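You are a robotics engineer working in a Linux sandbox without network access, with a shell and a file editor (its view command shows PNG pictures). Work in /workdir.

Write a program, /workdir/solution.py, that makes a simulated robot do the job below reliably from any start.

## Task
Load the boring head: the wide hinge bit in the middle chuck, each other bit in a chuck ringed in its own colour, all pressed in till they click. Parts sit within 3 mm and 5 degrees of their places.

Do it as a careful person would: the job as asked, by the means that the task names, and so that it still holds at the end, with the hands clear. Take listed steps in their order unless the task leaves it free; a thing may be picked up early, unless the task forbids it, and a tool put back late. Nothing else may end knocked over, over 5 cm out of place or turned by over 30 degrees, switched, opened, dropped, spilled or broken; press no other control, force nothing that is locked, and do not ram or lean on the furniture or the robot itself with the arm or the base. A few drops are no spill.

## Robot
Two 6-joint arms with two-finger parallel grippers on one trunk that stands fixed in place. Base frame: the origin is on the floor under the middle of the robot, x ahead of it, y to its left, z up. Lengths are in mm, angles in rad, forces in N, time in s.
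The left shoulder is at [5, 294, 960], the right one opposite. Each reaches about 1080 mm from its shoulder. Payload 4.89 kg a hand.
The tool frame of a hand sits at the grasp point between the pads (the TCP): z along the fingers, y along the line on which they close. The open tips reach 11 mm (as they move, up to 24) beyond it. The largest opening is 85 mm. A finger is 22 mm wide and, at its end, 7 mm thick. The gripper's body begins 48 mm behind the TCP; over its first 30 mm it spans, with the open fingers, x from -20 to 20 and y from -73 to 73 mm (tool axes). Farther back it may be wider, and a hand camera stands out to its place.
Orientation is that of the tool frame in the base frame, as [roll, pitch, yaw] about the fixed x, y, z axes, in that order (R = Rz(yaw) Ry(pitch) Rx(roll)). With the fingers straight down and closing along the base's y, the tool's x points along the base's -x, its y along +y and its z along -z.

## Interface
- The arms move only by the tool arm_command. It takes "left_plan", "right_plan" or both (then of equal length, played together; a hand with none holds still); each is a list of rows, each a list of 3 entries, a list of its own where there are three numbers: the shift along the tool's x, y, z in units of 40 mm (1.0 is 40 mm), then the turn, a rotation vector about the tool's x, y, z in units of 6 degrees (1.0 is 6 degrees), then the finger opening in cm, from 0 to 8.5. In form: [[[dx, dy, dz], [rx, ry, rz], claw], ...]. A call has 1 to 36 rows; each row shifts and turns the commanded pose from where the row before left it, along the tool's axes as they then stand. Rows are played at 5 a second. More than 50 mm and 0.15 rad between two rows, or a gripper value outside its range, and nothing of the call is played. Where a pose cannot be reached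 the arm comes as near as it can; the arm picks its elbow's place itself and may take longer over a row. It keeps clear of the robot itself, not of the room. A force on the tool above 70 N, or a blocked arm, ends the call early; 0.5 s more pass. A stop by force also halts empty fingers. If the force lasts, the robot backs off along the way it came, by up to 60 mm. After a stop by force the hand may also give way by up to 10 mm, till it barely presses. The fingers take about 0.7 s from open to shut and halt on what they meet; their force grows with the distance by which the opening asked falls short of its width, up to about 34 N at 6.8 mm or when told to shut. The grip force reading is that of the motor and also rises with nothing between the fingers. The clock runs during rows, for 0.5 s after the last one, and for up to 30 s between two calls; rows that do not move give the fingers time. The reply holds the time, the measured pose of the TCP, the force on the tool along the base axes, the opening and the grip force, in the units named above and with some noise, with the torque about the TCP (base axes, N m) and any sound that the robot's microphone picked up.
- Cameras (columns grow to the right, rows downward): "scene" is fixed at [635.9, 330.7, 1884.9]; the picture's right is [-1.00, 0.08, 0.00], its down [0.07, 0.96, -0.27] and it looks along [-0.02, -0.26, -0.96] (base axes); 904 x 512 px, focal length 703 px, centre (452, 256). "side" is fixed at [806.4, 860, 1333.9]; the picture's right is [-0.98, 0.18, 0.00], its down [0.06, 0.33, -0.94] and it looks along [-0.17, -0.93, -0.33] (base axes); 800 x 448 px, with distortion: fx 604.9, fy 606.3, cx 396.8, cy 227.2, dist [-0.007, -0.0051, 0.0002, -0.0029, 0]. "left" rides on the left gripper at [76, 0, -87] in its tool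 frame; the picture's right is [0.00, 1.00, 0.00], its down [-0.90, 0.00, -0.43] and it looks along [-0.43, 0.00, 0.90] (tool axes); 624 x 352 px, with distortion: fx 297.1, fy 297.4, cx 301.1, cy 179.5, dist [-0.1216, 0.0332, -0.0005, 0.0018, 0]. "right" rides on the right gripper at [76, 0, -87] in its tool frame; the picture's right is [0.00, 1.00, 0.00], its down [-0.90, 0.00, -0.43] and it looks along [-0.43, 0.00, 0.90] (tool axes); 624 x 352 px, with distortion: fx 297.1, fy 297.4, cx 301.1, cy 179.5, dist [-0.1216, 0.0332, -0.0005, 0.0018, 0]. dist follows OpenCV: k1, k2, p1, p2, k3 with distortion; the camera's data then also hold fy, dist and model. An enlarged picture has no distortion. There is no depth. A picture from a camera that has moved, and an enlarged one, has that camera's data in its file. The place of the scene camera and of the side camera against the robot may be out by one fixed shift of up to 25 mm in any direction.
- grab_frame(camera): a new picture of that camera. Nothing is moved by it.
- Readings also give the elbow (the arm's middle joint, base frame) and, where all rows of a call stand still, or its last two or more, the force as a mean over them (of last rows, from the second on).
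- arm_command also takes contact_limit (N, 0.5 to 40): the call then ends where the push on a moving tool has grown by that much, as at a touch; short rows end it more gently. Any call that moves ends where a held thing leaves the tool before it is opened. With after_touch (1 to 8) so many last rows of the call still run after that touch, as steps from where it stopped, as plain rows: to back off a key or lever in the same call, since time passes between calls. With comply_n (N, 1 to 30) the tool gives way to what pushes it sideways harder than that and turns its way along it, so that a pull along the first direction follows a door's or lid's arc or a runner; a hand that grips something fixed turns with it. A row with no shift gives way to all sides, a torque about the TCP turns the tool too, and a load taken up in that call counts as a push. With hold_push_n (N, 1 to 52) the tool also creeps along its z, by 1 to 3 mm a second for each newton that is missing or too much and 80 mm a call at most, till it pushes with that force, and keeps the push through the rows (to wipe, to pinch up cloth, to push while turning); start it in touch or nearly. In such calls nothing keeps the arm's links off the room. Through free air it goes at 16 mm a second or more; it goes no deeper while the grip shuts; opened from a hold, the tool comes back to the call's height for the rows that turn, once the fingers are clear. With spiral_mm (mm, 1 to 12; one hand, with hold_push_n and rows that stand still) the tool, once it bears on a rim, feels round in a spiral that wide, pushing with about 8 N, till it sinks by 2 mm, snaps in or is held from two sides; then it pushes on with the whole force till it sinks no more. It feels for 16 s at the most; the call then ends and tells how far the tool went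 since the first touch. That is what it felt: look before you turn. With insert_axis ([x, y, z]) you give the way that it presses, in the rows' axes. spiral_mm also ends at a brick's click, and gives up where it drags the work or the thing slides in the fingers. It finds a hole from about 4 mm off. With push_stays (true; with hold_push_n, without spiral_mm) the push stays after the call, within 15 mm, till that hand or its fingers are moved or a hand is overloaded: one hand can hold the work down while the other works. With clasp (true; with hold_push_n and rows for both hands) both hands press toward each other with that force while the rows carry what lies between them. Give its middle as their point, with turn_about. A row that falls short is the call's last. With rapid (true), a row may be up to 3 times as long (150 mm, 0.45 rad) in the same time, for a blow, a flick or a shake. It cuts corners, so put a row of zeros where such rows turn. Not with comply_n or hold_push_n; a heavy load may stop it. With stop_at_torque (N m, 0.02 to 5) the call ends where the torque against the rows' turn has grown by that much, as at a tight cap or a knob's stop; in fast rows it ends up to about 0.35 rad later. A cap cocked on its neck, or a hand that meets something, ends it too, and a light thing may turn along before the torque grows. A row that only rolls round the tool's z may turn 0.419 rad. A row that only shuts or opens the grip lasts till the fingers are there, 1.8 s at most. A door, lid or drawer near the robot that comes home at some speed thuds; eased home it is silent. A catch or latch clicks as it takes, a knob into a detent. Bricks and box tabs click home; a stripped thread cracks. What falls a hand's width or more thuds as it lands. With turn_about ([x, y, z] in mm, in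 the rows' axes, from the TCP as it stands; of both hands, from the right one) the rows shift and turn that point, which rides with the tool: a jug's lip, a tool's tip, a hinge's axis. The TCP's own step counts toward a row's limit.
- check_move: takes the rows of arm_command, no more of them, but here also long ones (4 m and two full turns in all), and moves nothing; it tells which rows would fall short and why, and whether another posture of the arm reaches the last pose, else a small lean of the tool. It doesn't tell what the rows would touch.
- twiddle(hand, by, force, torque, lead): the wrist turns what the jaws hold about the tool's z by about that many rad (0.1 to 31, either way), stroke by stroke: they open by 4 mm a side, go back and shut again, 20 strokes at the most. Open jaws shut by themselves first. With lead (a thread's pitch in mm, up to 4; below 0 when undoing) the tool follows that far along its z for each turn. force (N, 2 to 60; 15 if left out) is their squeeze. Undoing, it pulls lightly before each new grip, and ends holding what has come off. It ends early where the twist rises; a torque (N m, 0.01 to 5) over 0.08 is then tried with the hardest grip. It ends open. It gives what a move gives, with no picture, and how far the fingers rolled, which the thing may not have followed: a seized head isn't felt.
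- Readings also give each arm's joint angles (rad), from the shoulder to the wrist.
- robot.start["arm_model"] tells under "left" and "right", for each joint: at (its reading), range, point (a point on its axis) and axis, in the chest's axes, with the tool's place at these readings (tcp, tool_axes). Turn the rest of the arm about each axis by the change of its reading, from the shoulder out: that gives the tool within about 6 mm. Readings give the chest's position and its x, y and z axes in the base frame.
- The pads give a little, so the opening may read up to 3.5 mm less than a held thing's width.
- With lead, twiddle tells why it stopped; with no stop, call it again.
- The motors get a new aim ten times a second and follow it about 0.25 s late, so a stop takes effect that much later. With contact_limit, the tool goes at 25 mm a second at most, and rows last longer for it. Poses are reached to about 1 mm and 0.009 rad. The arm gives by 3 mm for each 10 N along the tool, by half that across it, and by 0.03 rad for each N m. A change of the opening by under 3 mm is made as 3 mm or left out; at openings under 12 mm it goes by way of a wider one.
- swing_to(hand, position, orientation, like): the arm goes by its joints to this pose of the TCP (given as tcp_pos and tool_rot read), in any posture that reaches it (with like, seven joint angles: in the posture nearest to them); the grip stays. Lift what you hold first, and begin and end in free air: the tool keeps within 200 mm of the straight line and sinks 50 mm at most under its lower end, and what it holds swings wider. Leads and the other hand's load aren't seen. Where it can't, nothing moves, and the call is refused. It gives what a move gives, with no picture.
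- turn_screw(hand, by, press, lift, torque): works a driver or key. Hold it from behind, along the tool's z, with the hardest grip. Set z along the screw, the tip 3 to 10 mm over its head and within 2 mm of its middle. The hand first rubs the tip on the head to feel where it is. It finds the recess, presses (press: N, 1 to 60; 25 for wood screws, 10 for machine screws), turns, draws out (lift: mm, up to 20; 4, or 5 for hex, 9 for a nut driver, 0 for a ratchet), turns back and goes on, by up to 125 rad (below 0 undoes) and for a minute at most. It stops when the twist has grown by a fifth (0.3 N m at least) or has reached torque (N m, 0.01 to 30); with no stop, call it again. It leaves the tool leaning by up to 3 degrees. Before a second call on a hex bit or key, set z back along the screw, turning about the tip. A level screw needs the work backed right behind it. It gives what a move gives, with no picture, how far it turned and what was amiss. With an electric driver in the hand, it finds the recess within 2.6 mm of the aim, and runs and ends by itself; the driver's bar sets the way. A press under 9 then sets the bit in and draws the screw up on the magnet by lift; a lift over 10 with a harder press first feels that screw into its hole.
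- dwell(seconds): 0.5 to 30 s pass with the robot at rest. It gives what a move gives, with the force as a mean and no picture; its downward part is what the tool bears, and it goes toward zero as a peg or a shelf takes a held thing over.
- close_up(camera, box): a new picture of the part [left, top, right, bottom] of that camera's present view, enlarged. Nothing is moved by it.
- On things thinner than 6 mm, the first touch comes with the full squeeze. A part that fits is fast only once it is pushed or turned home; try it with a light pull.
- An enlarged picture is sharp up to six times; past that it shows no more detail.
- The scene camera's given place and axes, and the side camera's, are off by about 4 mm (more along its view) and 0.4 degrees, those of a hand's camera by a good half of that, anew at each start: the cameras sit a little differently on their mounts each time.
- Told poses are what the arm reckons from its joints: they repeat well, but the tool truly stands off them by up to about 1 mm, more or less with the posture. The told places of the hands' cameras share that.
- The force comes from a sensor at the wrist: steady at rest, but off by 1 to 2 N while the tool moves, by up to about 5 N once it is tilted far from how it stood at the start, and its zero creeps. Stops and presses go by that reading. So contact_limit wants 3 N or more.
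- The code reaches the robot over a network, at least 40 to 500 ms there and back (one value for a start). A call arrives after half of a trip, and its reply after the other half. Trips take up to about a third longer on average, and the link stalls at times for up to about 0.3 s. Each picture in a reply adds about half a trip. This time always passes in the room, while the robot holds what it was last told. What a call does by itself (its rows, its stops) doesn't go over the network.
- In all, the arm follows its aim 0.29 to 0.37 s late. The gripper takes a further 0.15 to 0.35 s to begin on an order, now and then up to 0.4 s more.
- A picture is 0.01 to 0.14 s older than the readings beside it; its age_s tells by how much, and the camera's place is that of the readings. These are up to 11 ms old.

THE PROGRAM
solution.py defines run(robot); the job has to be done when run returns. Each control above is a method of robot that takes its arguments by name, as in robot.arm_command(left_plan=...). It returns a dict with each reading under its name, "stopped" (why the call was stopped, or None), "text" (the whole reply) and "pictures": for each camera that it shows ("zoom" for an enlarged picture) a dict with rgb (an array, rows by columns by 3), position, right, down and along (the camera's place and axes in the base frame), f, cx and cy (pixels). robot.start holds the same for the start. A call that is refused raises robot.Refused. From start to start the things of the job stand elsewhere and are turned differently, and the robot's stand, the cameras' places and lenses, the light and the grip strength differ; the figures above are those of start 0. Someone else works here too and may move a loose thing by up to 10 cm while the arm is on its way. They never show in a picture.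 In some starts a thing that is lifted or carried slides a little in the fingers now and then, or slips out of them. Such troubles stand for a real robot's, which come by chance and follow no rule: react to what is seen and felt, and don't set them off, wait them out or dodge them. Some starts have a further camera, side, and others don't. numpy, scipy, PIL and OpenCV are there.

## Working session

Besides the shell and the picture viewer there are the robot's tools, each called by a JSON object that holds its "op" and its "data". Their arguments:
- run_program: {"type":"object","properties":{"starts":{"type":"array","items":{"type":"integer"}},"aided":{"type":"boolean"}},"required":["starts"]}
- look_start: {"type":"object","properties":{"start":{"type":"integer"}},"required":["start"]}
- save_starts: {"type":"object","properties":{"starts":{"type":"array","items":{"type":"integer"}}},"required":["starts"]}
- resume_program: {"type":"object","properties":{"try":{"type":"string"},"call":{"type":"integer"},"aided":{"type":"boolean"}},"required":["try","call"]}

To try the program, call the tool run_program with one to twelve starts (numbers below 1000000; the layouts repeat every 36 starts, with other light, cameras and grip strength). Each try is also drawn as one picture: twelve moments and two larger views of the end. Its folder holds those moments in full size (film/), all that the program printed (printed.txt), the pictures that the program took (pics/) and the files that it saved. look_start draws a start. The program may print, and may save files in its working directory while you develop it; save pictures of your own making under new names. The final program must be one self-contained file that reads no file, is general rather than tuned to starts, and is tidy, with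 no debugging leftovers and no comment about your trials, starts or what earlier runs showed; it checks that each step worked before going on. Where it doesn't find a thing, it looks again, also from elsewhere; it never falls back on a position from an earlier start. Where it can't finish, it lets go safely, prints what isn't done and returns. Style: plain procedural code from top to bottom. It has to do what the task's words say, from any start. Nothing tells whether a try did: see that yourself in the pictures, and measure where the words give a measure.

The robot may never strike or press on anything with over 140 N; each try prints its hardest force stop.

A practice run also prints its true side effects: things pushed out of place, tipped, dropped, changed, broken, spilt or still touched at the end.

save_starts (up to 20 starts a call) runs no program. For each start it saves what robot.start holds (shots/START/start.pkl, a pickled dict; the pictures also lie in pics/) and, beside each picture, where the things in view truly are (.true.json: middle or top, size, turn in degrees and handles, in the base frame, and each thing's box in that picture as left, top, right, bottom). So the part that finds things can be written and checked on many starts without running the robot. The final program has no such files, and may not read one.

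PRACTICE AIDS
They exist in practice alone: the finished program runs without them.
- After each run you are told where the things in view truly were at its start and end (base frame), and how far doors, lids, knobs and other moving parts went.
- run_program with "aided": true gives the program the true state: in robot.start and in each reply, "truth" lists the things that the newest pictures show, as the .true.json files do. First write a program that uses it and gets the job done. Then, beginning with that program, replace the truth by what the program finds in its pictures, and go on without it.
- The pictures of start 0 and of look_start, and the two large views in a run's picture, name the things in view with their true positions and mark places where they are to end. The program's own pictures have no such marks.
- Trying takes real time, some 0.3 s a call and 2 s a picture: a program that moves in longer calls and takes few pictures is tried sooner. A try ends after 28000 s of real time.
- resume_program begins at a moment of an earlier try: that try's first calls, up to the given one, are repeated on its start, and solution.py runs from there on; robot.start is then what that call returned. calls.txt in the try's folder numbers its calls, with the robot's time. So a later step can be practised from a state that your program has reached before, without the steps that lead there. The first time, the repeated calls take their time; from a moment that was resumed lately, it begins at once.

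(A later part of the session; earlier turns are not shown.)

{"op": "run_program", "data": {"starts": [360,361,362,363,364,365,366,367,368,369,370,371]}}

```text
start 360: the program ran to its end; ended at 497 s after 206 calls; force stops 0; side effects: none; picture: runs/051_start360/film.png
truly, at the start (base frame, mm): red dowel bit middle [831.0, 120.0, 949.0], turned -39.0 degrees; black dowel bit middle [745.0, 12.0, 949.0], turned -39.0 degrees; red dowel bit middle [802.0, 84.0, 949.0], turned -39.0 degrees; hinge bit middle [911.0, 268.0, 912.0], turned 102.0 degrees; red dowel bit middle [716.0, -24.0, 949.0], turned -39.0 degrees; black dowel bit middle [859.0, 156.0, 949.0], turned -39.0 degrees; red dowel bit middle [773.0, 48.0, 949.0], turned -39.0 degrees
truly, at the end (base frame, mm): red dowel bit middle [788.0, -75.0, 1007.0], turned -7.0 degrees; black dowel bit middle [901.0, 38.0, 1007.0], turned -7.0 degrees; red dowel bit middle [833.0, -30.0, 1007.0], turned -44.0 degrees; hinge bit middle [855.0, -7.0, 1006.0], turned 167.0 degrees; red dowel bit middle [923.0, 61.0, 1007.0], turned -31.0 degrees; black dowel bit middle [810.0, -53.0, 1007.0], turned 31.0 degrees; red dowel bit middle [878.0, 16.0, 1006.0], turned -5.0 degrees
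All the bits have clicked in.

start 361: the program ran to its end; ended at 366 s after 191 calls; force stops 0; side effects: none; picture: runs/051_start361/film.png
truly, at the start (base frame, mm): red dowel bit middle [711.0, 97.0, 949.0], turned -43.0 degrees; black dowel bit middle [617.0, -4.0, 949.0], turned -43.0 degrees; red dowel bit middle [680.0, 64.0, 949.0], turned -43.0 degrees; hinge bit middle [838.0, 87.0, 915.0], turned -52.0 degrees; red dowel bit middle [586.0, -37.0, 949.0], turned -43.0 degrees; black dowel bit middle [743.0, 131.0, 949.0], turned -43.0 degrees; red dowel bit middle [649.0, 30.0, 949.0], turned -43.0 degrees; bench dog middle [790.0, -265.0, 898.0], turned -45.0 degrees; bit block middle [680.0, 64.0, 915.0], turned -133.0 degrees
truly, at the end (base frame, mm): red dowel bit middle [681.0, -110.0, 1007.0], turned -39.0 degrees; black dowel bit middle [795.0, 3.0, 1007.0], turned -39.0 degrees; red dowel bit middle [727.0, -65.0, 1007.0], turned -50.0 degrees; hinge bit middle [749.0, -42.0, 1006.0], turned -151.0 degrees; red dowel bit middle [817.0, 26.0, 1007.0], turned -44.0 degrees; black dowel bit middle [704.0, -87.0, 1007.0], turned -53.0 degrees; red dowel bit middle [772.0, -19.0, 1007.0], turned -32.0 degrees
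All the bits have clicked in.

start 362: the program ran to its end; ended at 473 s after 205 calls; force stops 0; side effects: none; picture: runs/051_start362/film.png
truly, at the start (base frame, mm): red dowel bit middle [691.0, 67.0, 949.0], turned -45.0 degrees; black dowel bit middle [594.0, -31.0, 949.0], turned -45.0 degrees; red dowel bit middle [659.0, 34.0, 949.0], turned -45.0 degrees; hinge bit middle [856.0, 154.0, 912.0], turned -95.0 degrees; red dowel bit middle [562.0, -64.0, 949.0], turned -45.0 degrees; black dowel bit middle [723.0, 100.0, 949.0], turned -45.0 degrees; red dowel bit middle [626.0, 2.0, 949.0], turned -45.0 degrees; bit block middle [659.0, 34.0, 915.0], turned -135.0 degrees; bench dog middle [790.0, -265.0, 898.0], turned -45.0 degrees
truly, at the end (base frame, mm): red dowel bit middle [681.0, -110.0, 1007.0], turned -36.0 degrees; black dowel bit middle [795.0, 3.0, 1007.0], turned -34.0 degrees; red dowel bit middle [727.0, -65.0, 1007.0], turned -49.0 degrees; hinge bit middle [750.0, -43.0, 1006.0], turned 71.0 degrees; red dowel bit middle [817.0, 25.0, 1007.0], turned -45.0 degrees; black dowel bit middle [704.0, -88.0, 1007.0], turned -51.0 degrees; red dowel bit middle [772.0, -20.0, 1007.0], turned -34.0 degrees
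Trouble: the hand was stopped on its way: stopped in row 10 (left hand): the held thing left the tool; the commanded pose is now the measured one
Trouble: the bit is not in the fingers
All the bits have clicked in.

start 363: the program ran to its end; ended at 425 s after 200 calls; force stops 0; side effects: none; picture: runs/051_start363/film.png
truly, at the start (base frame, mm): red dowel bit middle [711.0, 113.0, 949.0], turned -43.0 degrees; black dowel bit middle [616.0, 12.0, 949.0], turned -43.0 degrees; red dowel bit middle [679.0, 79.0, 949.0], turned -43.0 degrees; hinge bit middle [816.0, 210.0, 912.0], turned 174.0 degrees; red dowel bit middle [585.0, -22.0, 949.0], turned -43.0 degrees; black dowel bit middle [742.0, 146.0, 949.0], turned -43.0 degrees; red dowel bit middle [648.0, 45.0, 949.0], turned -43.0 degrees; bench dog middle [720.0, -265.0, 898.0], turned -45.0 degrees; bench dog middle [788.0, -197.0, 898.0], turned -45.0 degrees; yellow parts tray middle [778.0, -113.0, 917.0], turned 45.0 degrees; brass knob middle [870.0, -240.0, 918.0], turned 161.0 degrees; bit block middle [679.0, 79.0, 915.0], turned -133.0 degrees
truly, at the end (base frame, mm): red dowel bit middle [611.0, -110.0, 1007.0], turned -40.0 degrees; black dowel bit middle [724.0, 3.0, 1007.0], turned -31.0 degrees; red dowel bit middle [656.0, -65.0, 1007.0], turned -50.0 degrees; hinge bit middle [679.0, -42.0, 1006.0], turned -104.0 degrees; red dowel bit middle [747.0, 26.0, 1007.0], turned -42.0 degrees; black dowel bit middle [633.0, -88.0, 1007.0], turned -52.0 degrees; red dowel bit middle [701.0, -20.0, 1007.0], turned -37.0 degrees
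All the bits have clicked in.

start 364: the program ran to its end; ended at 407 s after 200 calls; force stops 0; side effects: none; picture: runs/051_start364/film.png
truly, at the start (base frame, mm): red dowel bit middle [708.0, 213.0, 949.0], turned -42.0 degrees; black dowel bit middle [615.0, 111.0, 949.0], turned -42.0 degrees; red dowel bit middle [677.0, 179.0, 949.0], turned -42.0 degrees; hinge bit middle [813.0, 250.0, 912.0], turned 164.0 degrees; red dowel bit middle [584.0, 77.0, 949.0], turned -42.0 degrees; black dowel bit middle [738.0, 247.0, 949.0], turned -42.0 degrees; red dowel bit middle [646.0, 145.0, 949.0], turned -42.0 degrees; bit block middle [677.0, 179.0, 915.0], turned -132.0 degrees; bench dog middle [790.0, -124.0, 898.0], turned -45.0 degrees
truly, at the end (base frame, mm): red dowel bit middle [682.0, 31.0, 1007.0], turned -5.0 degrees; black dowel bit middle [795.0, 144.0, 1007.0], turned 6.0 degrees; red dowel bit middle [727.0, 77.0, 1007.0], turned -41.0 degrees; hinge bit middle [749.0, 99.0, 1006.0], turned -52.0 degrees; red dowel bit middle [817.0, 167.0, 1007.0], turned -31.0 degrees; black dowel bit middle [704.0, 54.0, 1007.0], turned 49.0 degrees; red dowel bit middle [772.0, 122.0, 1007.0], turned -5.0 degrees
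All the bits have clicked in.

start 365: the program ran to its end; ended at 414 s after 203 calls; force stops 0; side effects: none; picture: runs/051_start365/film.png
truly, at the start (base frame, mm): red dowel bit middle [762.0, 142.0, 949.0], turned -44.0 degrees; black dowel bit middle [666.0, 42.0, 949.0], turned -44.0 degrees; red dowel bit middle [730.0, 109.0, 949.0], turned -44.0 degrees; hinge bit middle [902.0, 248.0, 912.0], turned 124.0 degrees; red dowel bit middle [634.0, 9.0, 949.0], turned -44.0 degrees; black dowel bit middle [794.0, 175.0, 949.0], turned -44.0 degrees; red dowel bit middle [698.0, 76.0, 949.0], turned -44.0 degrees; bit block middle [730.0, 109.0, 915.0], turned -134.0 degrees
truly, at the end (base frame, mm): red dowel bit middle [752.0, -40.0, 1007.0], turned -2.0 degrees; black dowel bit middle [865.0, 74.0, 1007.0], turned 1.0 degrees; red dowel bit middle [798.0, 6.0, 1007.0], turned -45.0 degrees; hinge bit middle [820.0, 28.0, 1006.0], turned 170.0 degrees; red dowel bit middle [888.0, 96.0, 1007.0], turned -34.0 degrees; black dowel bit middle [775.0, -17.0, 1007.0], turned 48.0 degrees; red dowel bit middle [843.0, 51.0, 1007.0], turned 1.0 degrees
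All the bits have clicked in.

start 366: the program ran to its end; ended at 418 s after 193 calls; force stops 0; side effects: none; picture: runs/051_start366/film.png
truly, at the start (base frame, mm): red dowel bit middle [783.0, 111.0, 949.0], turned -55.0 degrees; black dowel bit middle [670.0, 32.0, 949.0], turned -55.0 degrees; red dowel bit middle [746.0, 84.0, 949.0], turned -55.0 degrees; hinge bit middle [855.0, 224.0, 912.0], turned 160.0 degrees; red dowel bit middle [633.0, 5.0, 949.0], turned -55.0 degrees; black dowel bit middle [821.0, 137.0, 949.0], turned -55.0 degrees; red dowel bit middle [708.0, 58.0, 949.0], turned -55.0 degrees; bit block middle [746.0, 84.0, 915.0], turned -145.0 degrees
truly, at the end (base frame, mm): red dowel bit middle [717.0, -75.0, 1007.0], turned -53.0 degrees; black dowel bit middle [830.0, 38.0, 1007.0], turned -43.0 degrees; red dowel bit middle [762.0, -30.0, 1007.0], turned -55.0 degrees; hinge bit middle [785.0, -7.0, 1006.0], turned -164.0 degrees; red dowel bit middle [853.0, 61.0, 1007.0], turned -50.0 degrees; black dowel bit middle [739.0, -52.0, 1007.0], turned -53.0 degrees; red dowel bit middle [807.0, 16.0, 1007.0], turned -48.0 degrees
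All the bits have clicked in.

start 367: the program ran to its end; ended at 470 s after 202 calls; force stops 0; side effects: none; picture: runs/051_start367/film.png
truly, at the start (base frame, mm): red dowel bit middle [813.0, 219.0, 949.0], turned -43.0 degrees; black dowel bit middle [718.0, 118.0, 949.0], turned -43.0 degrees; red dowel bit middle [781.0, 185.0, 949.0], turned -43.0 degrees; hinge bit middle [862.0, 367.0, 912.0], turned 143.0 degrees; red dowel bit middle [686.0, 85.0, 949.0], turned -43.0 degrees; black dowel bit middle [844.0, 252.0, 949.0], turned -43.0 degrees; red dowel bit middle [749.0, 152.0, 949.0], turned -43.0 degrees
truly, at the end (base frame, mm): red dowel bit middle [717.0, -4.0, 1007.0], turned -6.0 degrees; black dowel bit middle [830.0, 109.0, 1007.0], turned 5.0 degrees; red dowel bit middle [762.0, 41.0, 1007.0], turned -58.0 degrees; hinge bit middle [785.0, 64.0, 1006.0], turned -142.0 degrees; red dowel bit middle [853.0, 132.0, 1007.0], turned -33.0 degrees; black dowel bit middle [739.0, 19.0, 1007.0], turned 50.0 degrees; red dowel bit middle [807.0, 87.0, 1007.0], turned -2.0 degrees
All the bits have clicked in.

start 368: the program ran to its end; ended at 401 s after 203 calls; force stops 0; side effects: none; picture: runs/051_start368/film.png
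truly, at the start (base frame, mm): red dowel bit middle [682.0, 118.0, 949.0], turned -48.0 degrees; black dowel bit middle [579.0, 26.0, 949.0], turned -48.0 degrees; red dowel bit middle [648.0, 87.0, 949.0], turned -48.0 degrees; hinge bit middle [744.0, 227.0, 912.0], turned 124.0 degrees; red dowel bit middle [545.0, -5.0, 949.0], turned -48.0 degrees; black dowel bit middle [716.0, 149.0, 949.0], turned -48.0 degrees; red dowel bit middle [613.0, 57.0, 949.0], turned -48.0 degrees; bit block middle [648.0, 87.0, 915.0], turned -138.0 degrees; bench dog middle [720.0, -265.0, 898.0], turned -45.0 degrees; yellow parts tray middle [778.0, -113.0, 917.0], turned 45.0 degrees
truly, at the end (base frame, mm): red dowel bit middle [611.0, -110.0, 1007.0], turned -46.0 degrees; black dowel bit middle [724.0, 3.0, 1007.0], turned -41.0 degrees; red dowel bit middle [656.0, -65.0, 1007.0], turned -57.0 degrees; hinge bit middle [679.0, -42.0, 1006.0], turned -162.0 degrees; red dowel bit middle [746.0, 25.0, 1007.0], turned -50.0 degrees; black dowel bit middle [634.0, -88.0, 1007.0], turned -53.0 degrees; red dowel bit middle [701.0, -20.0, 1007.0], turned -47.0 degrees
All the bits have clicked in.

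start 369: the program ran to its end; ended at 483 s after 204 calls; force stops 0; side effects: none; picture: runs/051_start369/film.png
truly, at the start (base frame, mm): red dowel bit middle [771.0, 114.0, 949.0], turned -41.0 degrees; black dowel bit middle [681.0, 10.0, 949.0], turned -41.0 degrees; red dowel bit middle [741.0, 80.0, 949.0], turned -41.0 degrees; hinge bit middle [863.0, 208.0, 912.0], turned 147.0 degrees; red dowel bit middle [651.0, -25.0, 949.0], turned -41.0 degrees; black dowel bit middle [801.0, 149.0, 949.0], turned -41.0 degrees; red dowel bit middle [711.0, 45.0, 949.0], turned -41.0 degrees; bit block middle [741.0, 80.0, 915.0], turned -131.0 degrees
truly, at the end (base frame, mm): red dowel bit middle [681.0, -110.0, 1007.0], turned -33.0 degrees; black dowel bit middle [794.0, 3.0, 1007.0], turned -35.0 degrees; red dowel bit middle [727.0, -65.0, 1007.0], turned -46.0 degrees; hinge bit middle [749.0, -43.0, 1006.0], turned -22.0 degrees; red dowel bit middle [817.0, 26.0, 1007.0], turned -45.0 degrees; black dowel bit middle [704.0, -88.0, 1007.0], turned -69.0 degrees; red dowel bit middle [772.0, -20.0, 1007.0], turned -30.0 degrees
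All the bits have clicked in.

start 370: the program ran to its end; ended at 394 s after 192 calls; force stops 0; side effects: none; picture: runs/051_start370/film.png
truly, at the start (base frame, mm): red dowel bit middle [667.0, 104.0, 949.0], turned -44.0 degrees; black dowel bit middle [572.0, 5.0, 949.0], turned -44.0 degrees; red dowel bit middle [635.0, 71.0, 949.0], turned -44.0 degrees; hinge bit middle [787.0, 219.0, 912.0], turned -165.0 degrees; red dowel bit middle [540.0, -28.0, 949.0], turned -44.0 degrees; black dowel bit middle [699.0, 137.0, 949.0], turned -44.0 degrees; red dowel bit middle [603.0, 38.0, 949.0], turned -44.0 degrees; bit block middle [635.0, 71.0, 915.0], turned -134.0 degrees
truly, at the end (base frame, mm): red dowel bit middle [646.0, -75.0, 1007.0], turned -36.0 degrees; black dowel bit middle [759.0, 38.0, 1007.0], turned -39.0 degrees; red dowel bit middle [691.0, -30.0, 1007.0], turned -48.0 degrees; hinge bit middle [714.0, -7.0, 1006.0], turned -159.0 degrees; red dowel bit middle [782.0, 61.0, 1007.0], turned -43.0 degrees; black dowel bit middle [669.0, -52.0, 1007.0], turned -57.0 degrees; red dowel bit middle [737.0, 16.0, 1007.0], turned -33.0 degrees
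All the bits have clicked in.

start 371: the program ran to its end; ended at 501 s after 210 calls; force stops 0; side effects: none; picture: runs/051_start371/film.png
truly, at the start (base frame, mm): red dowel bit middle [652.0, 109.0, 949.0], turned -47.0 degrees; black dowel bit middle [552.0, 14.0, 949.0], turned -47.0 degrees; red dowel bit middle [619.0, 77.0, 949.0], turned -47.0 degrees; hinge bit middle [719.0, 223.0, 912.0], turned 135.0 degrees; red dowel bit middle [519.0, -18.0, 949.0], turned -47.0 degrees; black dowel bit middle [685.0, 140.0, 949.0], turned -47.0 degrees; red dowel bit middle [585.0, 45.0, 949.0], turned -47.0 degrees; bit block middle [619.0, 77.0, 915.0], turned -137.0 degrees
truly, at the end (base frame, mm): red dowel bit middle [611.0, -110.0, 1007.0], turned -35.0 degrees; black dowel bit middle [724.0, 3.0, 1007.0], turned -30.0 degrees; red dowel bit middle [656.0, -65.0, 1007.0], turned -52.0 degrees; hinge bit middle [679.0, -43.0, 1006.0], turned -123.0 degrees; red dowel bit middle [747.0, 25.0, 1007.0], turned -48.0 degrees; black dowel bit middle [633.0, -88.0, 1007.0], turned -56.0 degrees; red dowel bit middle [701.0, -20.0, 1007.0], turned -43.0 degrees
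All the bits have clicked in.
```

View /workdir/runs/051_start362/film.png

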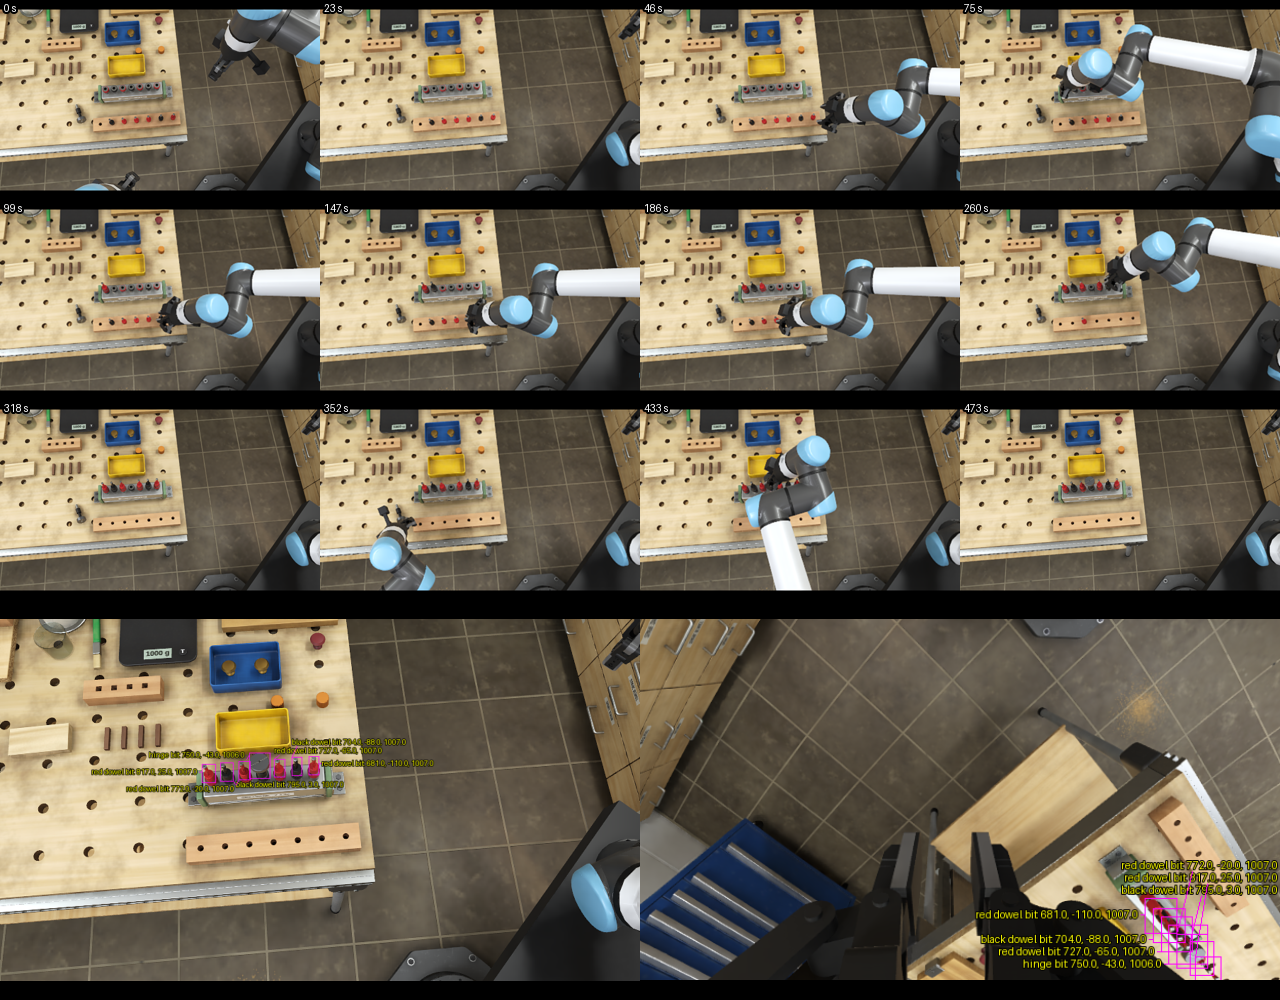

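{"op": "run_program", "data": {"starts": [372,373,374,375,376,377,378,379,380,381,382,383]}}

```text
start 372: the program ran to its end; ended at 457 s after 203 calls; force stops 0; side effects: none; picture: runs/052_start372/film.png
truly, at the start (base frame, mm): red dowel bit middle [702.0, 159.0, 949.0], turned -44.0 degrees; black dowel bit middle [606.0, 59.0, 949.0], turned -44.0 degrees; red dowel bit middle [670.0, 126.0, 949.0], turned -44.0 degrees; hinge bit middle [764.0, 120.0, 912.0], turned 31.0 degrees; red dowel bit middle [574.0, 26.0, 949.0], turned -44.0 degrees; black dowel bit middle [734.0, 192.0, 949.0], turned -44.0 degrees; red dowel bit middle [638.0, 92.0, 949.0], turned -44.0 degrees; bit block middle [670.0, 126.0, 915.0], turned -134.0 degrees
truly, at the end (base frame, mm): red dowel bit middle [647.0, -75.0, 1007.0], turned -39.0 degrees; black dowel bit middle [759.0, 38.0, 1006.0], turned -42.0 degrees; red dowel bit middle [691.0, -29.0, 1007.0], turned -57.0 degrees; hinge bit middle [714.0, -7.0, 1006.0], turned -147.0 degrees; red dowel bit middle [782.0, 61.0, 1007.0], turned -48.0 degrees; black dowel bit middle [669.0, -52.0, 1007.0], turned -57.0 degrees; red dowel bit middle [737.0, 16.0, 1007.0], turned -40.0 degrees
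All the bits have clicked in.

start 373: the program ran to its end; ended at 453 s after 219 calls; force stops 0; side effects: none; picture: runs/052_start373/film.png
truly, at the start (base frame, mm): red dowel bit middle [786.0, 18.0, 949.0], turned -46.0 degrees; black dowel bit middle [687.0, -78.0, 949.0], turned -46.0 degrees; red dowel bit middle [753.0, -14.0, 949.0], turned -46.0 degrees; hinge bit middle [811.0, -30.0, 912.0], turned 162.0 degrees; red dowel bit middle [654.0, -110.0, 949.0], turned -46.0 degrees; black dowel bit middle [819.0, 50.0, 949.0], turned -46.0 degrees; red dowel bit middle [720.0, -46.0, 949.0], turned -46.0 degrees; bit block middle [753.0, -14.0, 915.0], turned -136.0 degrees
truly, at the end (base frame, mm): red dowel bit middle [752.0, -181.0, 1007.0], turned -31.0 degrees; black dowel bit middle [865.0, -68.0, 1007.0], turned -33.0 degrees; red dowel bit middle [797.0, -136.0, 1007.0], turned -57.0 degrees; hinge bit middle [820.0, -113.0, 1006.0], turned -175.0 degrees; red dowel bit middle [888.0, -45.0, 1006.0], turned -51.0 degrees; black dowel bit middle [775.0, -158.0, 1007.0], turned -56.0 degrees; red dowel bit middle [842.0, -91.0, 1007.0], turned -33.0 degrees
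All the bits have clicked in.

start 374: the program ran to its end; ended at 441 s after 210 calls; force stops 0; side effects: none; picture: runs/052_start374/film.png
truly, at the start (base frame, mm): red dowel bit middle [743.0, 89.0, 949.0], turned -45.0 degrees; black dowel bit middle [646.0, -8.0, 949.0], turned -45.0 degrees; red dowel bit middle [711.0, 57.0, 949.0], turned -45.0 degrees; hinge bit middle [825.0, 215.0, 912.0], turned 41.0 degrees; red dowel bit middle [613.0, -41.0, 949.0], turned -45.0 degrees; black dowel bit middle [776.0, 122.0, 949.0], turned -45.0 degrees; red dowel bit middle [678.0, 24.0, 949.0], turned -45.0 degrees; bit block middle [711.0, 57.0, 915.0], turned -135.0 degrees
truly, at the end (base frame, mm): red dowel bit middle [646.0, -146.0, 1007.0], turned -39.0 degrees; black dowel bit middle [759.0, -32.0, 1007.0], turned -35.0 degrees; red dowel bit middle [692.0, -100.0, 1007.0], turned -54.0 degrees; hinge bit middle [714.0, -78.0, 1006.0], turned -140.0 degrees; red dowel bit middle [782.0, -10.0, 1007.0], turned -50.0 degrees; black dowel bit middle [669.0, -123.0, 1007.0], turned -54.0 degrees; red dowel bit middle [737.0, -55.0, 1007.0], turned -38.0 degrees
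All the bits have clicked in.

start 375: the program ran to its end; ended at 401 s after 190 calls; force stops 0; side effects: none; picture: runs/052_start375/film.png
truly, at the start (base frame, mm): red dowel bit middle [750.0, 170.0, 949.0], turned -41.0 degrees; black dowel bit middle [659.0, 67.0, 949.0], turned -41.0 degrees; red dowel bit middle [720.0, 136.0, 949.0], turned -41.0 degrees; hinge bit middle [885.0, 275.0, 912.0], turned -127.0 degrees; red dowel bit middle [629.0, 32.0, 949.0], turned -41.0 degrees; black dowel bit middle [780.0, 205.0, 949.0], turned -41.0 degrees; red dowel bit middle [689.0, 101.0, 949.0], turned -41.0 degrees; bit block middle [720.0, 136.0, 915.0], turned -131.0 degrees
truly, at the end (base frame, mm): red dowel bit middle [717.0, -4.0, 1007.0], turned 1.0 degrees; black dowel bit middle [830.0, 109.0, 1007.0], turned 9.0 degrees; red dowel bit middle [762.0, 41.0, 1007.0], turned -44.0 degrees; hinge bit middle [785.0, 64.0, 1006.0], turned -167.0 degrees; red dowel bit middle [853.0, 132.0, 1007.0], turned -27.0 degrees; black dowel bit middle [740.0, 19.0, 1007.0], turned 46.0 degrees; red dowel bit middle [807.0, 86.0, 1007.0], turned 11.0 degrees
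All the bits have clicked in.

start 376: the program ran to its end; ended at 484 s after 216 calls; force stops 0; side effects: none; picture: runs/052_start376/film.png
truly, at the start (base frame, mm): red dowel bit middle [726.0, 109.0, 949.0], turned -48.0 degrees; black dowel bit middle [624.0, 16.0, 949.0], turned -48.0 degrees; red dowel bit middle [692.0, 78.0, 949.0], turned -48.0 degrees; hinge bit middle [821.0, 99.0, 912.0], turned 61.0 degrees; red dowel bit middle [590.0, -15.0, 949.0], turned -48.0 degrees; black dowel bit middle [760.0, 139.0, 949.0], turned -48.0 degrees; red dowel bit middle [658.0, 47.0, 949.0], turned -48.0 degrees
truly, at the end (base frame, mm): red dowel bit middle [717.0, -75.0, 1007.0], turned -41.0 degrees; black dowel bit middle [830.0, 38.0, 1007.0], turned -34.0 degrees; red dowel bit middle [762.0, -30.0, 1007.0], turned -51.0 degrees; hinge bit middle [785.0, -7.0, 1006.0], turned -103.0 degrees; red dowel bit middle [853.0, 61.0, 1007.0], turned -46.0 degrees; black dowel bit middle [740.0, -52.0, 1007.0], turned -51.0 degrees; red dowel bit middle [807.0, 16.0, 1007.0], turned -41.0 degrees
Trouble: the bit is not in the fingers
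All the bits have clicked in.

start 377: the program ran to its end; ended at 461 s after 213 calls; force stops 0; side effects: none; picture: runs/052_start377/film.png
truly, at the start (base frame, mm): red dowel bit middle [729.0, 18.0, 949.0], turned -46.0 degrees; black dowel bit middle [630.0, -78.0, 949.0], turned -46.0 degrees; red dowel bit middle [696.0, -14.0, 949.0], turned -46.0 degrees; hinge bit middle [885.0, 124.0, 912.0], turned 162.0 degrees; red dowel bit middle [597.0, -110.0, 949.0], turned -46.0 degrees; black dowel bit middle [762.0, 50.0, 949.0], turned -46.0 degrees; red dowel bit middle [663.0, -46.0, 949.0], turned -46.0 degrees; bit block middle [696.0, -14.0, 915.0], turned -136.0 degrees; bench dog middle [826.0, -301.0, 898.0], turned -45.0 degrees
truly, at the end (base frame, mm): red dowel bit middle [717.0, -146.0, 1007.0], turned -34.0 degrees; black dowel bit middle [830.0, -32.0, 1007.0], turned -32.0 degrees; red dowel bit middle [762.0, -101.0, 1007.0], turned -53.0 degrees; hinge bit middle [785.0, -78.0, 1006.0], turned -162.0 degrees; red dowel bit middle [853.0, -10.0, 1007.0], turned -46.0 degrees; black dowel bit middle [739.0, -123.0, 1007.0], turned -55.0 degrees; red dowel bit middle [807.0, -55.0, 1007.0], turned -31.0 degrees
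Trouble: the hinge bit cannot be taken as planned
All the bits have clicked in.

start 378: the program ran to its end; ended at 399 s after 191 calls; force stops 0; side effects: none; picture: runs/052_start378/film.png
truly, at the start (base frame, mm): red dowel bit middle [785.0, 127.0, 949.0], turned -55.0 degrees; black dowel bit middle [672.0, 48.0, 949.0], turned -55.0 degrees; red dowel bit middle [747.0, 101.0, 949.0], turned -55.0 degrees; hinge bit middle [939.0, 233.0, 912.0], turned -12.0 degrees; red dowel bit middle [634.0, 22.0, 949.0], turned -55.0 degrees; black dowel bit middle [822.0, 154.0, 949.0], turned -55.0 degrees; red dowel bit middle [709.0, 75.0, 949.0], turned -55.0 degrees; bench dog middle [861.0, -195.0, 898.0], turned -45.0 degrees
truly, at the end (base frame, mm): red dowel bit middle [752.0, -40.0, 1007.0], turned -15.0 degrees; black dowel bit middle [866.0, 74.0, 1007.0], turned -15.0 degrees; red dowel bit middle [798.0, 6.0, 1007.0], turned -60.0 degrees; hinge bit middle [820.0, 28.0, 1006.0], turned -153.0 degrees; red dowel bit middle [888.0, 96.0, 1006.0], turned -38.0 degrees; black dowel bit middle [775.0, -17.0, 1007.0], turned -59.0 degrees; red dowel bit middle [843.0, 51.0, 1007.0], turned -9.0 degrees
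All the bits have clicked in.

start 379: the program ran to its end; ended at 433 s after 202 calls; force stops 0; side effects: none; picture: runs/052_start379/film.png
truly, at the start (base frame, mm): red dowel bit middle [737.0, 199.0, 949.0], turned -43.0 degrees; black dowel bit middle [643.0, 98.0, 949.0], turned -43.0 degrees; red dowel bit middle [706.0, 165.0, 949.0], turned -43.0 degrees; hinge bit middle [813.0, 178.0, 912.0], turned 106.0 degrees; red dowel bit middle [612.0, 64.0, 949.0], turned -43.0 degrees; black dowel bit middle [768.0, 232.0, 949.0], turned -43.0 degrees; red dowel bit middle [674.0, 131.0, 949.0], turned -43.0 degrees; bit block middle [706.0, 165.0, 915.0], turned -133.0 degrees
truly, at the end (base frame, mm): red dowel bit middle [717.0, -4.0, 1007.0], turned -1.0 degrees; black dowel bit middle [830.0, 109.0, 1007.0], turned 5.0 degrees; red dowel bit middle [762.0, 41.0, 1006.0], turned -52.0 degrees; hinge bit middle [785.0, 64.0, 1006.0], turned 175.0 degrees; red dowel bit middle [853.0, 131.0, 1007.0], turned -33.0 degrees; black dowel bit middle [740.0, 18.0, 1007.0], turned 45.0 degrees; red dowel bit middle [808.0, 86.0, 1007.0], turned 5.0 degrees
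All the bits have clicked in.

start 380: the program ran to its end; ended at 479 s after 205 calls; force stops 0; side effects: none; picture: runs/052_start380/film.png
truly, at the start (base frame, mm): red dowel bit middle [746.0, 186.0, 949.0], turned -38.0 degrees; black dowel bit middle [660.0, 77.0, 949.0], turned -38.0 degrees; red dowel bit middle [717.0, 149.0, 949.0], turned -38.0 degrees; hinge bit middle [841.0, 286.0, 912.0], turned 146.0 degrees; red dowel bit middle [632.0, 41.0, 949.0], turned -38.0 degrees; black dowel bit middle [774.0, 222.0, 949.0], turned -38.0 degrees; red dowel bit middle [689.0, 113.0, 949.0], turned -38.0 degrees; bit block middle [717.0, 149.0, 915.0], turned -128.0 degrees
truly, at the end (base frame, mm): red dowel bit middle [717.0, -4.0, 1007.0], turned 14.0 degrees; black dowel bit middle [830.0, 109.0, 1007.0], turned 10.0 degrees; red dowel bit middle [762.0, 41.0, 1007.0], turned -47.0 degrees; hinge bit middle [785.0, 64.0, 1006.0], turned -32.0 degrees; red dowel bit middle [853.0, 131.0, 1007.0], turned -29.0 degrees; black dowel bit middle [739.0, 19.0, 1007.0], turned 45.0 degrees; red dowel bit middle [807.0, 86.0, 1007.0], turned 4.0 degrees
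All the bits have clicked in.

start 381: the program ran to its end; ended at 440 s after 210 calls; force stops 0; side effects: none; picture: runs/052_start381/film.png
truly, at the start (base frame, mm): red dowel bit middle [732.0, 172.0, 949.0], turned -37.0 degrees; black dowel bit middle [649.0, 62.0, 949.0], turned -37.0 degrees; red dowel bit middle [704.0, 135.0, 949.0], turned -37.0 degrees; hinge bit middle [877.0, 306.0, 912.0], turned 71.0 degrees; red dowel bit middle [621.0, 25.0, 949.0], turned -37.0 degrees; black dowel bit middle [760.0, 209.0, 949.0], turned -37.0 degrees; red dowel bit middle [677.0, 99.0, 949.0], turned -37.0 degrees; bit block middle [704.0, 135.0, 915.0], turned -127.0 degrees
truly, at the end (base frame, mm): red dowel bit middle [717.0, -4.0, 1007.0], turned 4.0 degrees; black dowel bit middle [830.0, 109.0, 1007.0], turned 12.0 degrees; red dowel bit middle [762.0, 41.0, 1006.0], turned -41.0 degrees; hinge bit middle [785.0, 64.0, 1006.0], turned -133.0 degrees; red dowel bit middle [853.0, 132.0, 1007.0], turned -27.0 degrees; black dowel bit middle [740.0, 19.0, 1007.0], turned 44.0 degrees; red dowel bit middle [807.0, 87.0, 1007.0], turned 9.0 degrees
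All the bits have clicked in.

start 382: the program ran to its end; ended at 463 s after 212 calls; force stops 0; side effects: none; picture: runs/052_start382/film.png
truly, at the start (base frame, mm): red dowel bit middle [782.0, 148.0, 949.0], turned -47.0 degrees; black dowel bit middle [681.0, 54.0, 949.0], turned -47.0 degrees; red dowel bit middle [749.0, 117.0, 949.0], turned -47.0 degrees; hinge bit middle [846.0, 263.0, 912.0], turned -172.0 degrees; red dowel bit middle [648.0, 23.0, 949.0], turned -47.0 degrees; black dowel bit middle [816.0, 180.0, 949.0], turned -47.0 degrees; red dowel bit middle [715.0, 85.0, 949.0], turned -47.0 degrees
truly, at the end (base frame, mm): red dowel bit middle [717.0, -75.0, 1007.0], turned -33.0 degrees; black dowel bit middle [830.0, 39.0, 1007.0], turned -38.0 degrees; red dowel bit middle [762.0, -29.0, 1007.0], turned -53.0 degrees; hinge bit middle [785.0, -7.0, 1006.0], turned -152.0 degrees; red dowel bit middle [853.0, 61.0, 1007.0], turned -46.0 degrees; black dowel bit middle [739.0, -52.0, 1007.0], turned -61.0 degrees; red dowel bit middle [807.0, 16.0, 1007.0], turned -39.0 degrees
Trouble: the bit is not in the fingers
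All the bits have clicked in.

start 383: the program ran to its end; ended at 486 s after 227 calls; force stops 0; side effects: none; picture: runs/052_start383/film.png
truly, at the start (base frame, mm): red dowel bit middle [809.0, 120.0, 949.0], turned -48.0 degrees; black dowel bit middle [707.0, 28.0, 949.0], turned -48.0 degrees; red dowel bit middle [775.0, 89.0, 949.0], turned -48.0 degrees; hinge bit middle [854.0, 218.0, 912.0], turned -160.0 degrees; red dowel bit middle [672.0, -3.0, 949.0], turned -48.0 degrees; black dowel bit middle [844.0, 150.0, 949.0], turned -48.0 degrees; red dowel bit middle [741.0, 58.0, 949.0], turned -48.0 degrees
truly, at the end (base frame, mm): red dowel bit middle [717.0, -75.0, 1007.0], turned -42.0 degrees; black dowel bit middle [830.0, 38.0, 1007.0], turned -34.0 degrees; red dowel bit middle [762.0, -30.0, 1007.0], turned -50.0 degrees; hinge bit middle [785.0, -7.0, 1006.0], turned -30.0 degrees; red dowel bit middle [853.0, 61.0, 1007.0], turned -46.0 degrees; black dowel bit middle [740.0, -52.0, 1007.0], turned -46.0 degrees; red dowel bit middle [808.0, 16.0, 1007.0], turned -31.0 degrees
Trouble: the hinge bit cannot be taken as planned
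All the bits have clicked in.
```

{"op": "run_program", "data": {"starts": [384,385,386,387,388,389,390,391,392,393,394,395]}}

```text
start 384: the program ran to its end; ended at 561 s after 243 calls; force stops 0; side effects: none; picture: runs/053_start384/film.png
truly, at the start (base frame, mm): red dowel bit middle [772.0, 129.0, 949.0], turned -50.0 degrees; black dowel bit middle [666.0, 41.0, 949.0], turned -50.0 degrees; red dowel bit middle [737.0, 100.0, 949.0], turned -50.0 degrees; hinge bit middle [819.0, 228.0, 912.0], turned 63.0 degrees; red dowel bit middle [631.0, 11.0, 949.0], turned -50.0 degrees; black dowel bit middle [807.0, 159.0, 949.0], turned -50.0 degrees; red dowel bit middle [701.0, 70.0, 949.0], turned -50.0 degrees; bit block middle [737.0, 100.0, 915.0], turned -140.0 degrees
truly, at the end (base frame, mm): red dowel bit middle [798.0, 6.0, 1007.0], turned -59.0 degrees; black dowel bit middle [865.0, 74.0, 1007.0], turned -3.0 degrees; red dowel bit middle [753.0, -39.0, 1007.0], turned 160.0 degrees; hinge bit middle [820.0, 28.0, 1006.0], turned -164.0 degrees; red dowel bit middle [888.0, 96.0, 1007.0], turned -39.0 degrees; black dowel bit middle [775.0, -17.0, 1007.0], turned -14.0 degrees; red dowel bit middle [843.0, 51.0, 1007.0], turned -4.0 degrees
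Trouble: the bit is not in the fingers
All the bits have clicked in.

start 385: the program ran to its end; ended at 404 s after 200 calls; force stops 0; side effects: none; picture: runs/053_start385/film.png
truly, at the start (base frame, mm): red dowel bit middle [742.0, 50.0, 949.0], turned -44.0 degrees; black dowel bit middle [647.0, -50.0, 949.0], turned -44.0 degrees; red dowel bit middle [710.0, 17.0, 949.0], turned -44.0 degrees; hinge bit middle [872.0, 102.0, 912.0], turned 138.0 degrees; red dowel bit middle [615.0, -83.0, 949.0], turned -44.0 degrees; black dowel bit middle [774.0, 83.0, 949.0], turned -44.0 degrees; red dowel bit middle [679.0, -17.0, 949.0], turned -44.0 degrees; bit block middle [710.0, 17.0, 915.0], turned -134.0 degrees
truly, at the end (base frame, mm): red dowel bit middle [717.0, -145.0, 1007.0], turned -32.0 degrees; black dowel bit middle [830.0, -33.0, 1007.0], turned -33.0 degrees; red dowel bit middle [762.0, -101.0, 1007.0], turned -53.0 degrees; hinge bit middle [785.0, -78.0, 1006.0], turned -74.0 degrees; red dowel bit middle [852.0, -10.0, 1007.0], turned -45.0 degrees; black dowel bit middle [740.0, -123.0, 1007.0], turned -53.0 degrees; red dowel bit middle [807.0, -55.0, 1007.0], turned -38.0 degrees
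All the bits have clicked in.

start 386: the program ran to its end; ended at 415 s after 205 calls; force stops 0; side effects: none; picture: runs/053_start386/film.png
truly, at the start (base frame, mm): red dowel bit middle [812.0, 36.0, 949.0], turned -50.0 degrees; black dowel bit middle [706.0, -53.0, 949.0], turned -50.0 degrees; red dowel bit middle [777.0, 6.0, 949.0], turned -50.0 degrees; hinge bit middle [853.0, 128.0, 912.0], turned 170.0 degrees; red dowel bit middle [671.0, -82.0, 949.0], turned -50.0 degrees; black dowel bit middle [848.0, 65.0, 949.0], turned -50.0 degrees; red dowel bit middle [742.0, -23.0, 949.0], turned -50.0 degrees
truly, at the end (base frame, mm): red dowel bit middle [752.0, -180.0, 1007.0], turned -39.0 degrees; black dowel bit middle [865.0, -67.0, 1007.0], turned -31.0 degrees; red dowel bit middle [798.0, -136.0, 1007.0], turned -59.0 degrees; hinge bit middle [820.0, -113.0, 1006.0], turned -130.0 degrees; red dowel bit middle [888.0, -45.0, 1007.0], turned -53.0 degrees; black dowel bit middle [774.0, -158.0, 1007.0], turned -58.0 degrees; red dowel bit middle [843.0, -90.0, 1007.0], turned -38.0 degrees
All the bits have clicked in.

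start 387: the program ran to its end; ended at 515 s after 216 calls; force stops 0; side effects: none; picture: runs/053_start387/film.png
truly, at the start (base frame, mm): red dowel bit middle [790.0, 243.0, 949.0], turned -44.0 degrees; black dowel bit middle [694.0, 143.0, 949.0], turned -44.0 degrees; red dowel bit middle [758.0, 209.0, 949.0], turned -44.0 degrees; hinge bit middle [797.0, 162.0, 912.0], turned 84.0 degrees; red dowel bit middle [662.0, 110.0, 949.0], turned -44.0 degrees; black dowel bit middle [821.0, 276.0, 949.0], turned -44.0 degrees; red dowel bit middle [726.0, 176.0, 949.0], turned -44.0 degrees; bit block middle [758.0, 209.0, 915.0], turned -134.0 degrees
truly, at the end (base frame, mm): red dowel bit middle [717.0, -4.0, 1007.0], turned -3.0 degrees; black dowel bit middle [830.0, 109.0, 1007.0], turned 8.0 degrees; red dowel bit middle [762.0, 41.0, 1007.0], turned -56.0 degrees; hinge bit middle [785.0, 64.0, 1006.0], turned -143.0 degrees; red dowel bit middle [853.0, 131.0, 1007.0], turned -38.0 degrees; black dowel bit middle [740.0, 18.0, 1007.0], turned 45.0 degrees; red dowel bit middle [807.0, 86.0, 1007.0], turned 1.0 degrees
All the bits have clicked in.

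start 388: the program ran to its end; ended at 499 s after 218 calls; force stops 0; side effects: none; picture: runs/053_start388/film.png
truly, at the start (base frame, mm): red dowel bit middle [800.0, 31.0, 949.0], turned -43.0 degrees; black dowel bit middle [706.0, -70.0, 949.0], turned -43.0 degrees; red dowel bit middle [769.0, -3.0, 949.0], turned -43.0 degrees; hinge bit middle [938.0, 48.0, 912.0], turned -58.0 degrees; red dowel bit middle [675.0, -104.0, 949.0], turned -43.0 degrees; black dowel bit middle [831.0, 65.0, 949.0], turned -43.0 degrees; red dowel bit middle [737.0, -36.0, 949.0], turned -43.0 degrees; bit block middle [769.0, -3.0, 915.0], turned -133.0 degrees
truly, at the end (base frame, mm): red dowel bit middle [752.0, -180.0, 1007.0], turned -32.0 degrees; black dowel bit middle [865.0, -67.0, 1007.0], turned -32.0 degrees; red dowel bit middle [798.0, -135.0, 1007.0], turned -53.0 degrees; hinge bit middle [820.0, -113.0, 1006.0], turned -157.0 degrees; red dowel bit middle [888.0, -45.0, 1007.0], turned -47.0 degrees; black dowel bit middle [775.0, -158.0, 1007.0], turned -58.0 degrees; red dowel bit middle [843.0, -90.0, 1007.0], turned -31.0 degrees
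Trouble: the fingers did not close on the hinge bit
All the bits have clicked in.

start 389: the program ran to its end; ended at 1021 s after 688 calls; force stops 0; side effects: head bit on the floor; picture: runs/053_start389/film.png
truly, at the start (base frame, mm): red dowel bit middle [811.0, 70.0, 949.0], turned -58.0 degrees; black dowel bit middle [694.0, -3.0, 949.0], turned -58.0 degrees; red dowel bit middle [772.0, 46.0, 949.0], turned -58.0 degrees; hinge bit middle [807.0, 128.0, 912.0], turned 77.0 degrees; red dowel bit middle [655.0, -27.0, 949.0], turned -58.0 degrees; black dowel bit middle [850.0, 94.0, 949.0], turned -58.0 degrees; red dowel bit middle [733.0, 22.0, 949.0], turned -58.0 degrees
truly, at the end (base frame, mm): red dowel bit middle [717.0, -145.0, 1007.0], turned -51.0 degrees; black dowel bit middle [830.0, -32.0, 1007.0], turned -46.0 degrees; red dowel bit middle [762.0, -100.0, 1007.0], turned -67.0 degrees; hinge bit middle [254.0, 205.0, 12.0], turned 65.0 degrees; red dowel bit middle [853.0, -9.0, 1007.0], turned -56.0 degrees; black dowel bit middle [739.0, -123.0, 1007.0], turned -62.0 degrees; red dowel bit middle [807.0, -55.0, 1007.0], turned -45.0 degrees
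Trouble: the fingers did not close on the hinge bit
Trouble: no hinge bit is to be seen
Trouble: no hinge bit is to be seen
Not done: no bit has clicked into chucks [3].

start 390: the program ran to its end; ended at 437 s after 202 calls; force stops 0; side effects: none; picture: runs/053_start390/film.png
truly, at the start (base frame, mm): red dowel bit middle [836.0, 183.0, 949.0], turned -48.0 degrees; black dowel bit middle [734.0, 91.0, 949.0], turned -48.0 degrees; red dowel bit middle [802.0, 152.0, 949.0], turned -48.0 degrees; hinge bit middle [910.0, 305.0, 912.0], turned 140.0 degrees; red dowel bit middle [700.0, 60.0, 949.0], turned -48.0 degrees; black dowel bit middle [870.0, 214.0, 949.0], turned -48.0 degrees; red dowel bit middle [768.0, 122.0, 949.0], turned -48.0 degrees
truly, at the end (base frame, mm): red dowel bit middle [752.0, -39.0, 1007.0], turned -6.0 degrees; black dowel bit middle [865.0, 74.0, 1007.0], turned -11.0 degrees; red dowel bit middle [797.0, 6.0, 1007.0], turned -57.0 degrees; hinge bit middle [820.0, 28.0, 1006.0], turned -88.0 degrees; red dowel bit middle [888.0, 96.0, 1007.0], turned -39.0 degrees; black dowel bit middle [775.0, -17.0, 1007.0], turned 44.0 degrees; red dowel bit middle [843.0, 51.0, 1007.0], turned -4.0 degrees
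All the bits have clicked in.

start 391: the program ran to its end; ended at 454 s after 220 calls; force stops 0; side effects: none; picture: runs/053_start391/film.png
truly, at the start (base frame, mm): red dowel bit middle [720.0, 175.0, 949.0], turned -48.0 degrees; black dowel bit middle [618.0, 82.0, 949.0], turned -48.0 degrees; red dowel bit middle [686.0, 144.0, 949.0], turned -48.0 degrees; hinge bit middle [792.0, 142.0, 912.0], turned -87.0 degrees; red dowel bit middle [584.0, 51.0, 949.0], turned -48.0 degrees; black dowel bit middle [754.0, 206.0, 949.0], turned -48.0 degrees; red dowel bit middle [652.0, 113.0, 949.0], turned -48.0 degrees; bit block middle [686.0, 144.0, 915.0], turned -138.0 degrees
truly, at the end (base frame, mm): red dowel bit middle [717.0, -4.0, 1007.0], turned 2.0 degrees; black dowel bit middle [830.0, 109.0, 1007.0], turned 5.0 degrees; red dowel bit middle [762.0, 41.0, 1007.0], turned -58.0 degrees; hinge bit middle [785.0, 63.0, 1006.0], turned -27.0 degrees; red dowel bit middle [852.0, 131.0, 1007.0], turned -29.0 degrees; black dowel bit middle [740.0, 18.0, 1006.0], turned 51.0 degrees; red dowel bit middle [808.0, 86.0, 1007.0], turned 3.0 degrees
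Trouble: the bit is not in the fingers
All the bits have clicked in.

start 392: the program ran to its end; ended at 445 s after 201 calls; force stops 0; side effects: none; picture: runs/053_start392/film.png
truly, at the start (base frame, mm): red dowel bit middle [739.0, 166.0, 949.0], turned -40.0 degrees; black dowel bit middle [649.0, 61.0, 949.0], turned -40.0 degrees; red dowel bit middle [709.0, 131.0, 949.0], turned -40.0 degrees; hinge bit middle [823.0, 328.0, 912.0], turned 177.0 degrees; red dowel bit middle [619.0, 26.0, 949.0], turned -40.0 degrees; black dowel bit middle [769.0, 201.0, 949.0], turned -40.0 degrees; red dowel bit middle [679.0, 96.0, 949.0], turned -40.0 degrees; bit block middle [709.0, 131.0, 915.0], turned -130.0 degrees
truly, at the end (base frame, mm): red dowel bit middle [717.0, -4.0, 1007.0], turned 2.0 degrees; black dowel bit middle [830.0, 109.0, 1007.0], turned 16.0 degrees; red dowel bit middle [762.0, 41.0, 1007.0], turned -48.0 degrees; hinge bit middle [785.0, 63.0, 1006.0], turned -150.0 degrees; red dowel bit middle [853.0, 132.0, 1007.0], turned -27.0 degrees; black dowel bit middle [740.0, 18.0, 1006.0], turned 53.0 degrees; red dowel bit middle [807.0, 86.0, 1007.0], turned 16.0 degrees
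All the bits have clicked in.

start 393: the program ran to its end; ended at 548 s after 269 calls; force stops 0; side effects: none; picture: runs/053_start393/film.png
truly, at the start (base frame, mm): red dowel bit middle [797.0, 30.0, 949.0], turned -50.0 degrees; black dowel bit middle [691.0, -59.0, 949.0], turned -50.0 degrees; red dowel bit middle [761.0, 1.0, 949.0], turned -50.0 degrees; hinge bit middle [889.0, 38.0, 912.0], turned -138.0 degrees; red dowel bit middle [656.0, -88.0, 949.0], turned -50.0 degrees; black dowel bit middle [832.0, 60.0, 949.0], turned -50.0 degrees; red dowel bit middle [726.0, -29.0, 949.0], turned -50.0 degrees
truly, at the end (base frame, mm): red dowel bit middle [727.0, -136.0, 1007.0], turned -58.0 degrees; black dowel bit middle [794.0, -68.0, 1007.0], turned -38.0 degrees; red dowel bit middle [681.0, -181.0, 1007.0], turned -35.0 degrees; hinge bit middle [749.0, -113.0, 1006.0], turned 168.0 degrees; red dowel bit middle [817.0, -45.0, 1006.0], turned -54.0 degrees; black dowel bit middle [704.0, -158.0, 1007.0], turned -39.0 degrees; red dowel bit middle [772.0, -90.0, 1007.0], turned -38.0 degrees
Trouble: the bit is not in the fingers
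Trouble: the bit is not in the fingers
All the bits have clicked in.

start 394: the program ran to its end; ended at 411 s after 205 calls; force stops 0; side effects: none; picture: runs/053_start394/film.png
truly, at the start (base frame, mm): red dowel bit middle [781.0, 230.0, 949.0], turned -43.0 degrees; black dowel bit middle [687.0, 129.0, 949.0], turned -43.0 degrees; red dowel bit middle [750.0, 196.0, 949.0], turned -43.0 degrees; hinge bit middle [877.0, 183.0, 914.0], turned 17.0 degrees; red dowel bit middle [656.0, 95.0, 949.0], turned -43.0 degrees; black dowel bit middle [812.0, 264.0, 949.0], turned -43.0 degrees; red dowel bit middle [718.0, 163.0, 949.0], turned -43.0 degrees
truly, at the end (base frame, mm): red dowel bit middle [717.0, -4.0, 1007.0], turned -1.0 degrees; black dowel bit middle [830.0, 109.0, 1007.0], turned 12.0 degrees; red dowel bit middle [762.0, 41.0, 1007.0], turned -58.0 degrees; hinge bit middle [785.0, 64.0, 1006.0], turned -143.0 degrees; red dowel bit middle [853.0, 132.0, 1007.0], turned -36.0 degrees; black dowel bit middle [739.0, 19.0, 1007.0], turned 46.0 degrees; red dowel bit middle [807.0, 86.0, 1007.0], turned -1.0 degrees
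All the bits have clicked in.

start 395: the program ran to its end; ended at 569 s after 225 calls; force stops 0; side effects: none; picture: runs/053_start395/film.png
truly, at the start (base frame, mm): red dowel bit middle [649.0, 118.0, 949.0], turned -44.0 degrees; black dowel bit middle [552.0, 19.0, 949.0], turned -44.0 degrees; red dowel bit middle [617.0, 85.0, 949.0], turned -44.0 degrees; hinge bit middle [715.0, 64.0, 912.0], turned 47.0 degrees; red dowel bit middle [520.0, -14.0, 949.0], turned -44.0 degrees; black dowel bit middle [681.0, 151.0, 949.0], turned -44.0 degrees; red dowel bit middle [585.0, 52.0, 949.0], turned -44.0 degrees; bit block middle [617.0, 85.0, 915.0], turned -134.0 degrees
truly, at the end (base frame, mm): red dowel bit middle [611.0, -110.0, 1007.0], turned -42.0 degrees; black dowel bit middle [724.0, 3.0, 1007.0], turned -37.0 degrees; red dowel bit middle [656.0, -65.0, 1007.0], turned -48.0 degrees; hinge bit middle [678.0, -42.0, 1006.0], turned -47.0 degrees; red dowel bit middle [747.0, 26.0, 1007.0], turned -45.0 degrees; black dowel bit middle [634.0, -87.0, 1007.0], turned -58.0 degrees; red dowel bit middle [701.0, -20.0, 1007.0], turned -28.0 degrees
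Trouble: the bit is not in the fingers
All the bits have clicked in.
```

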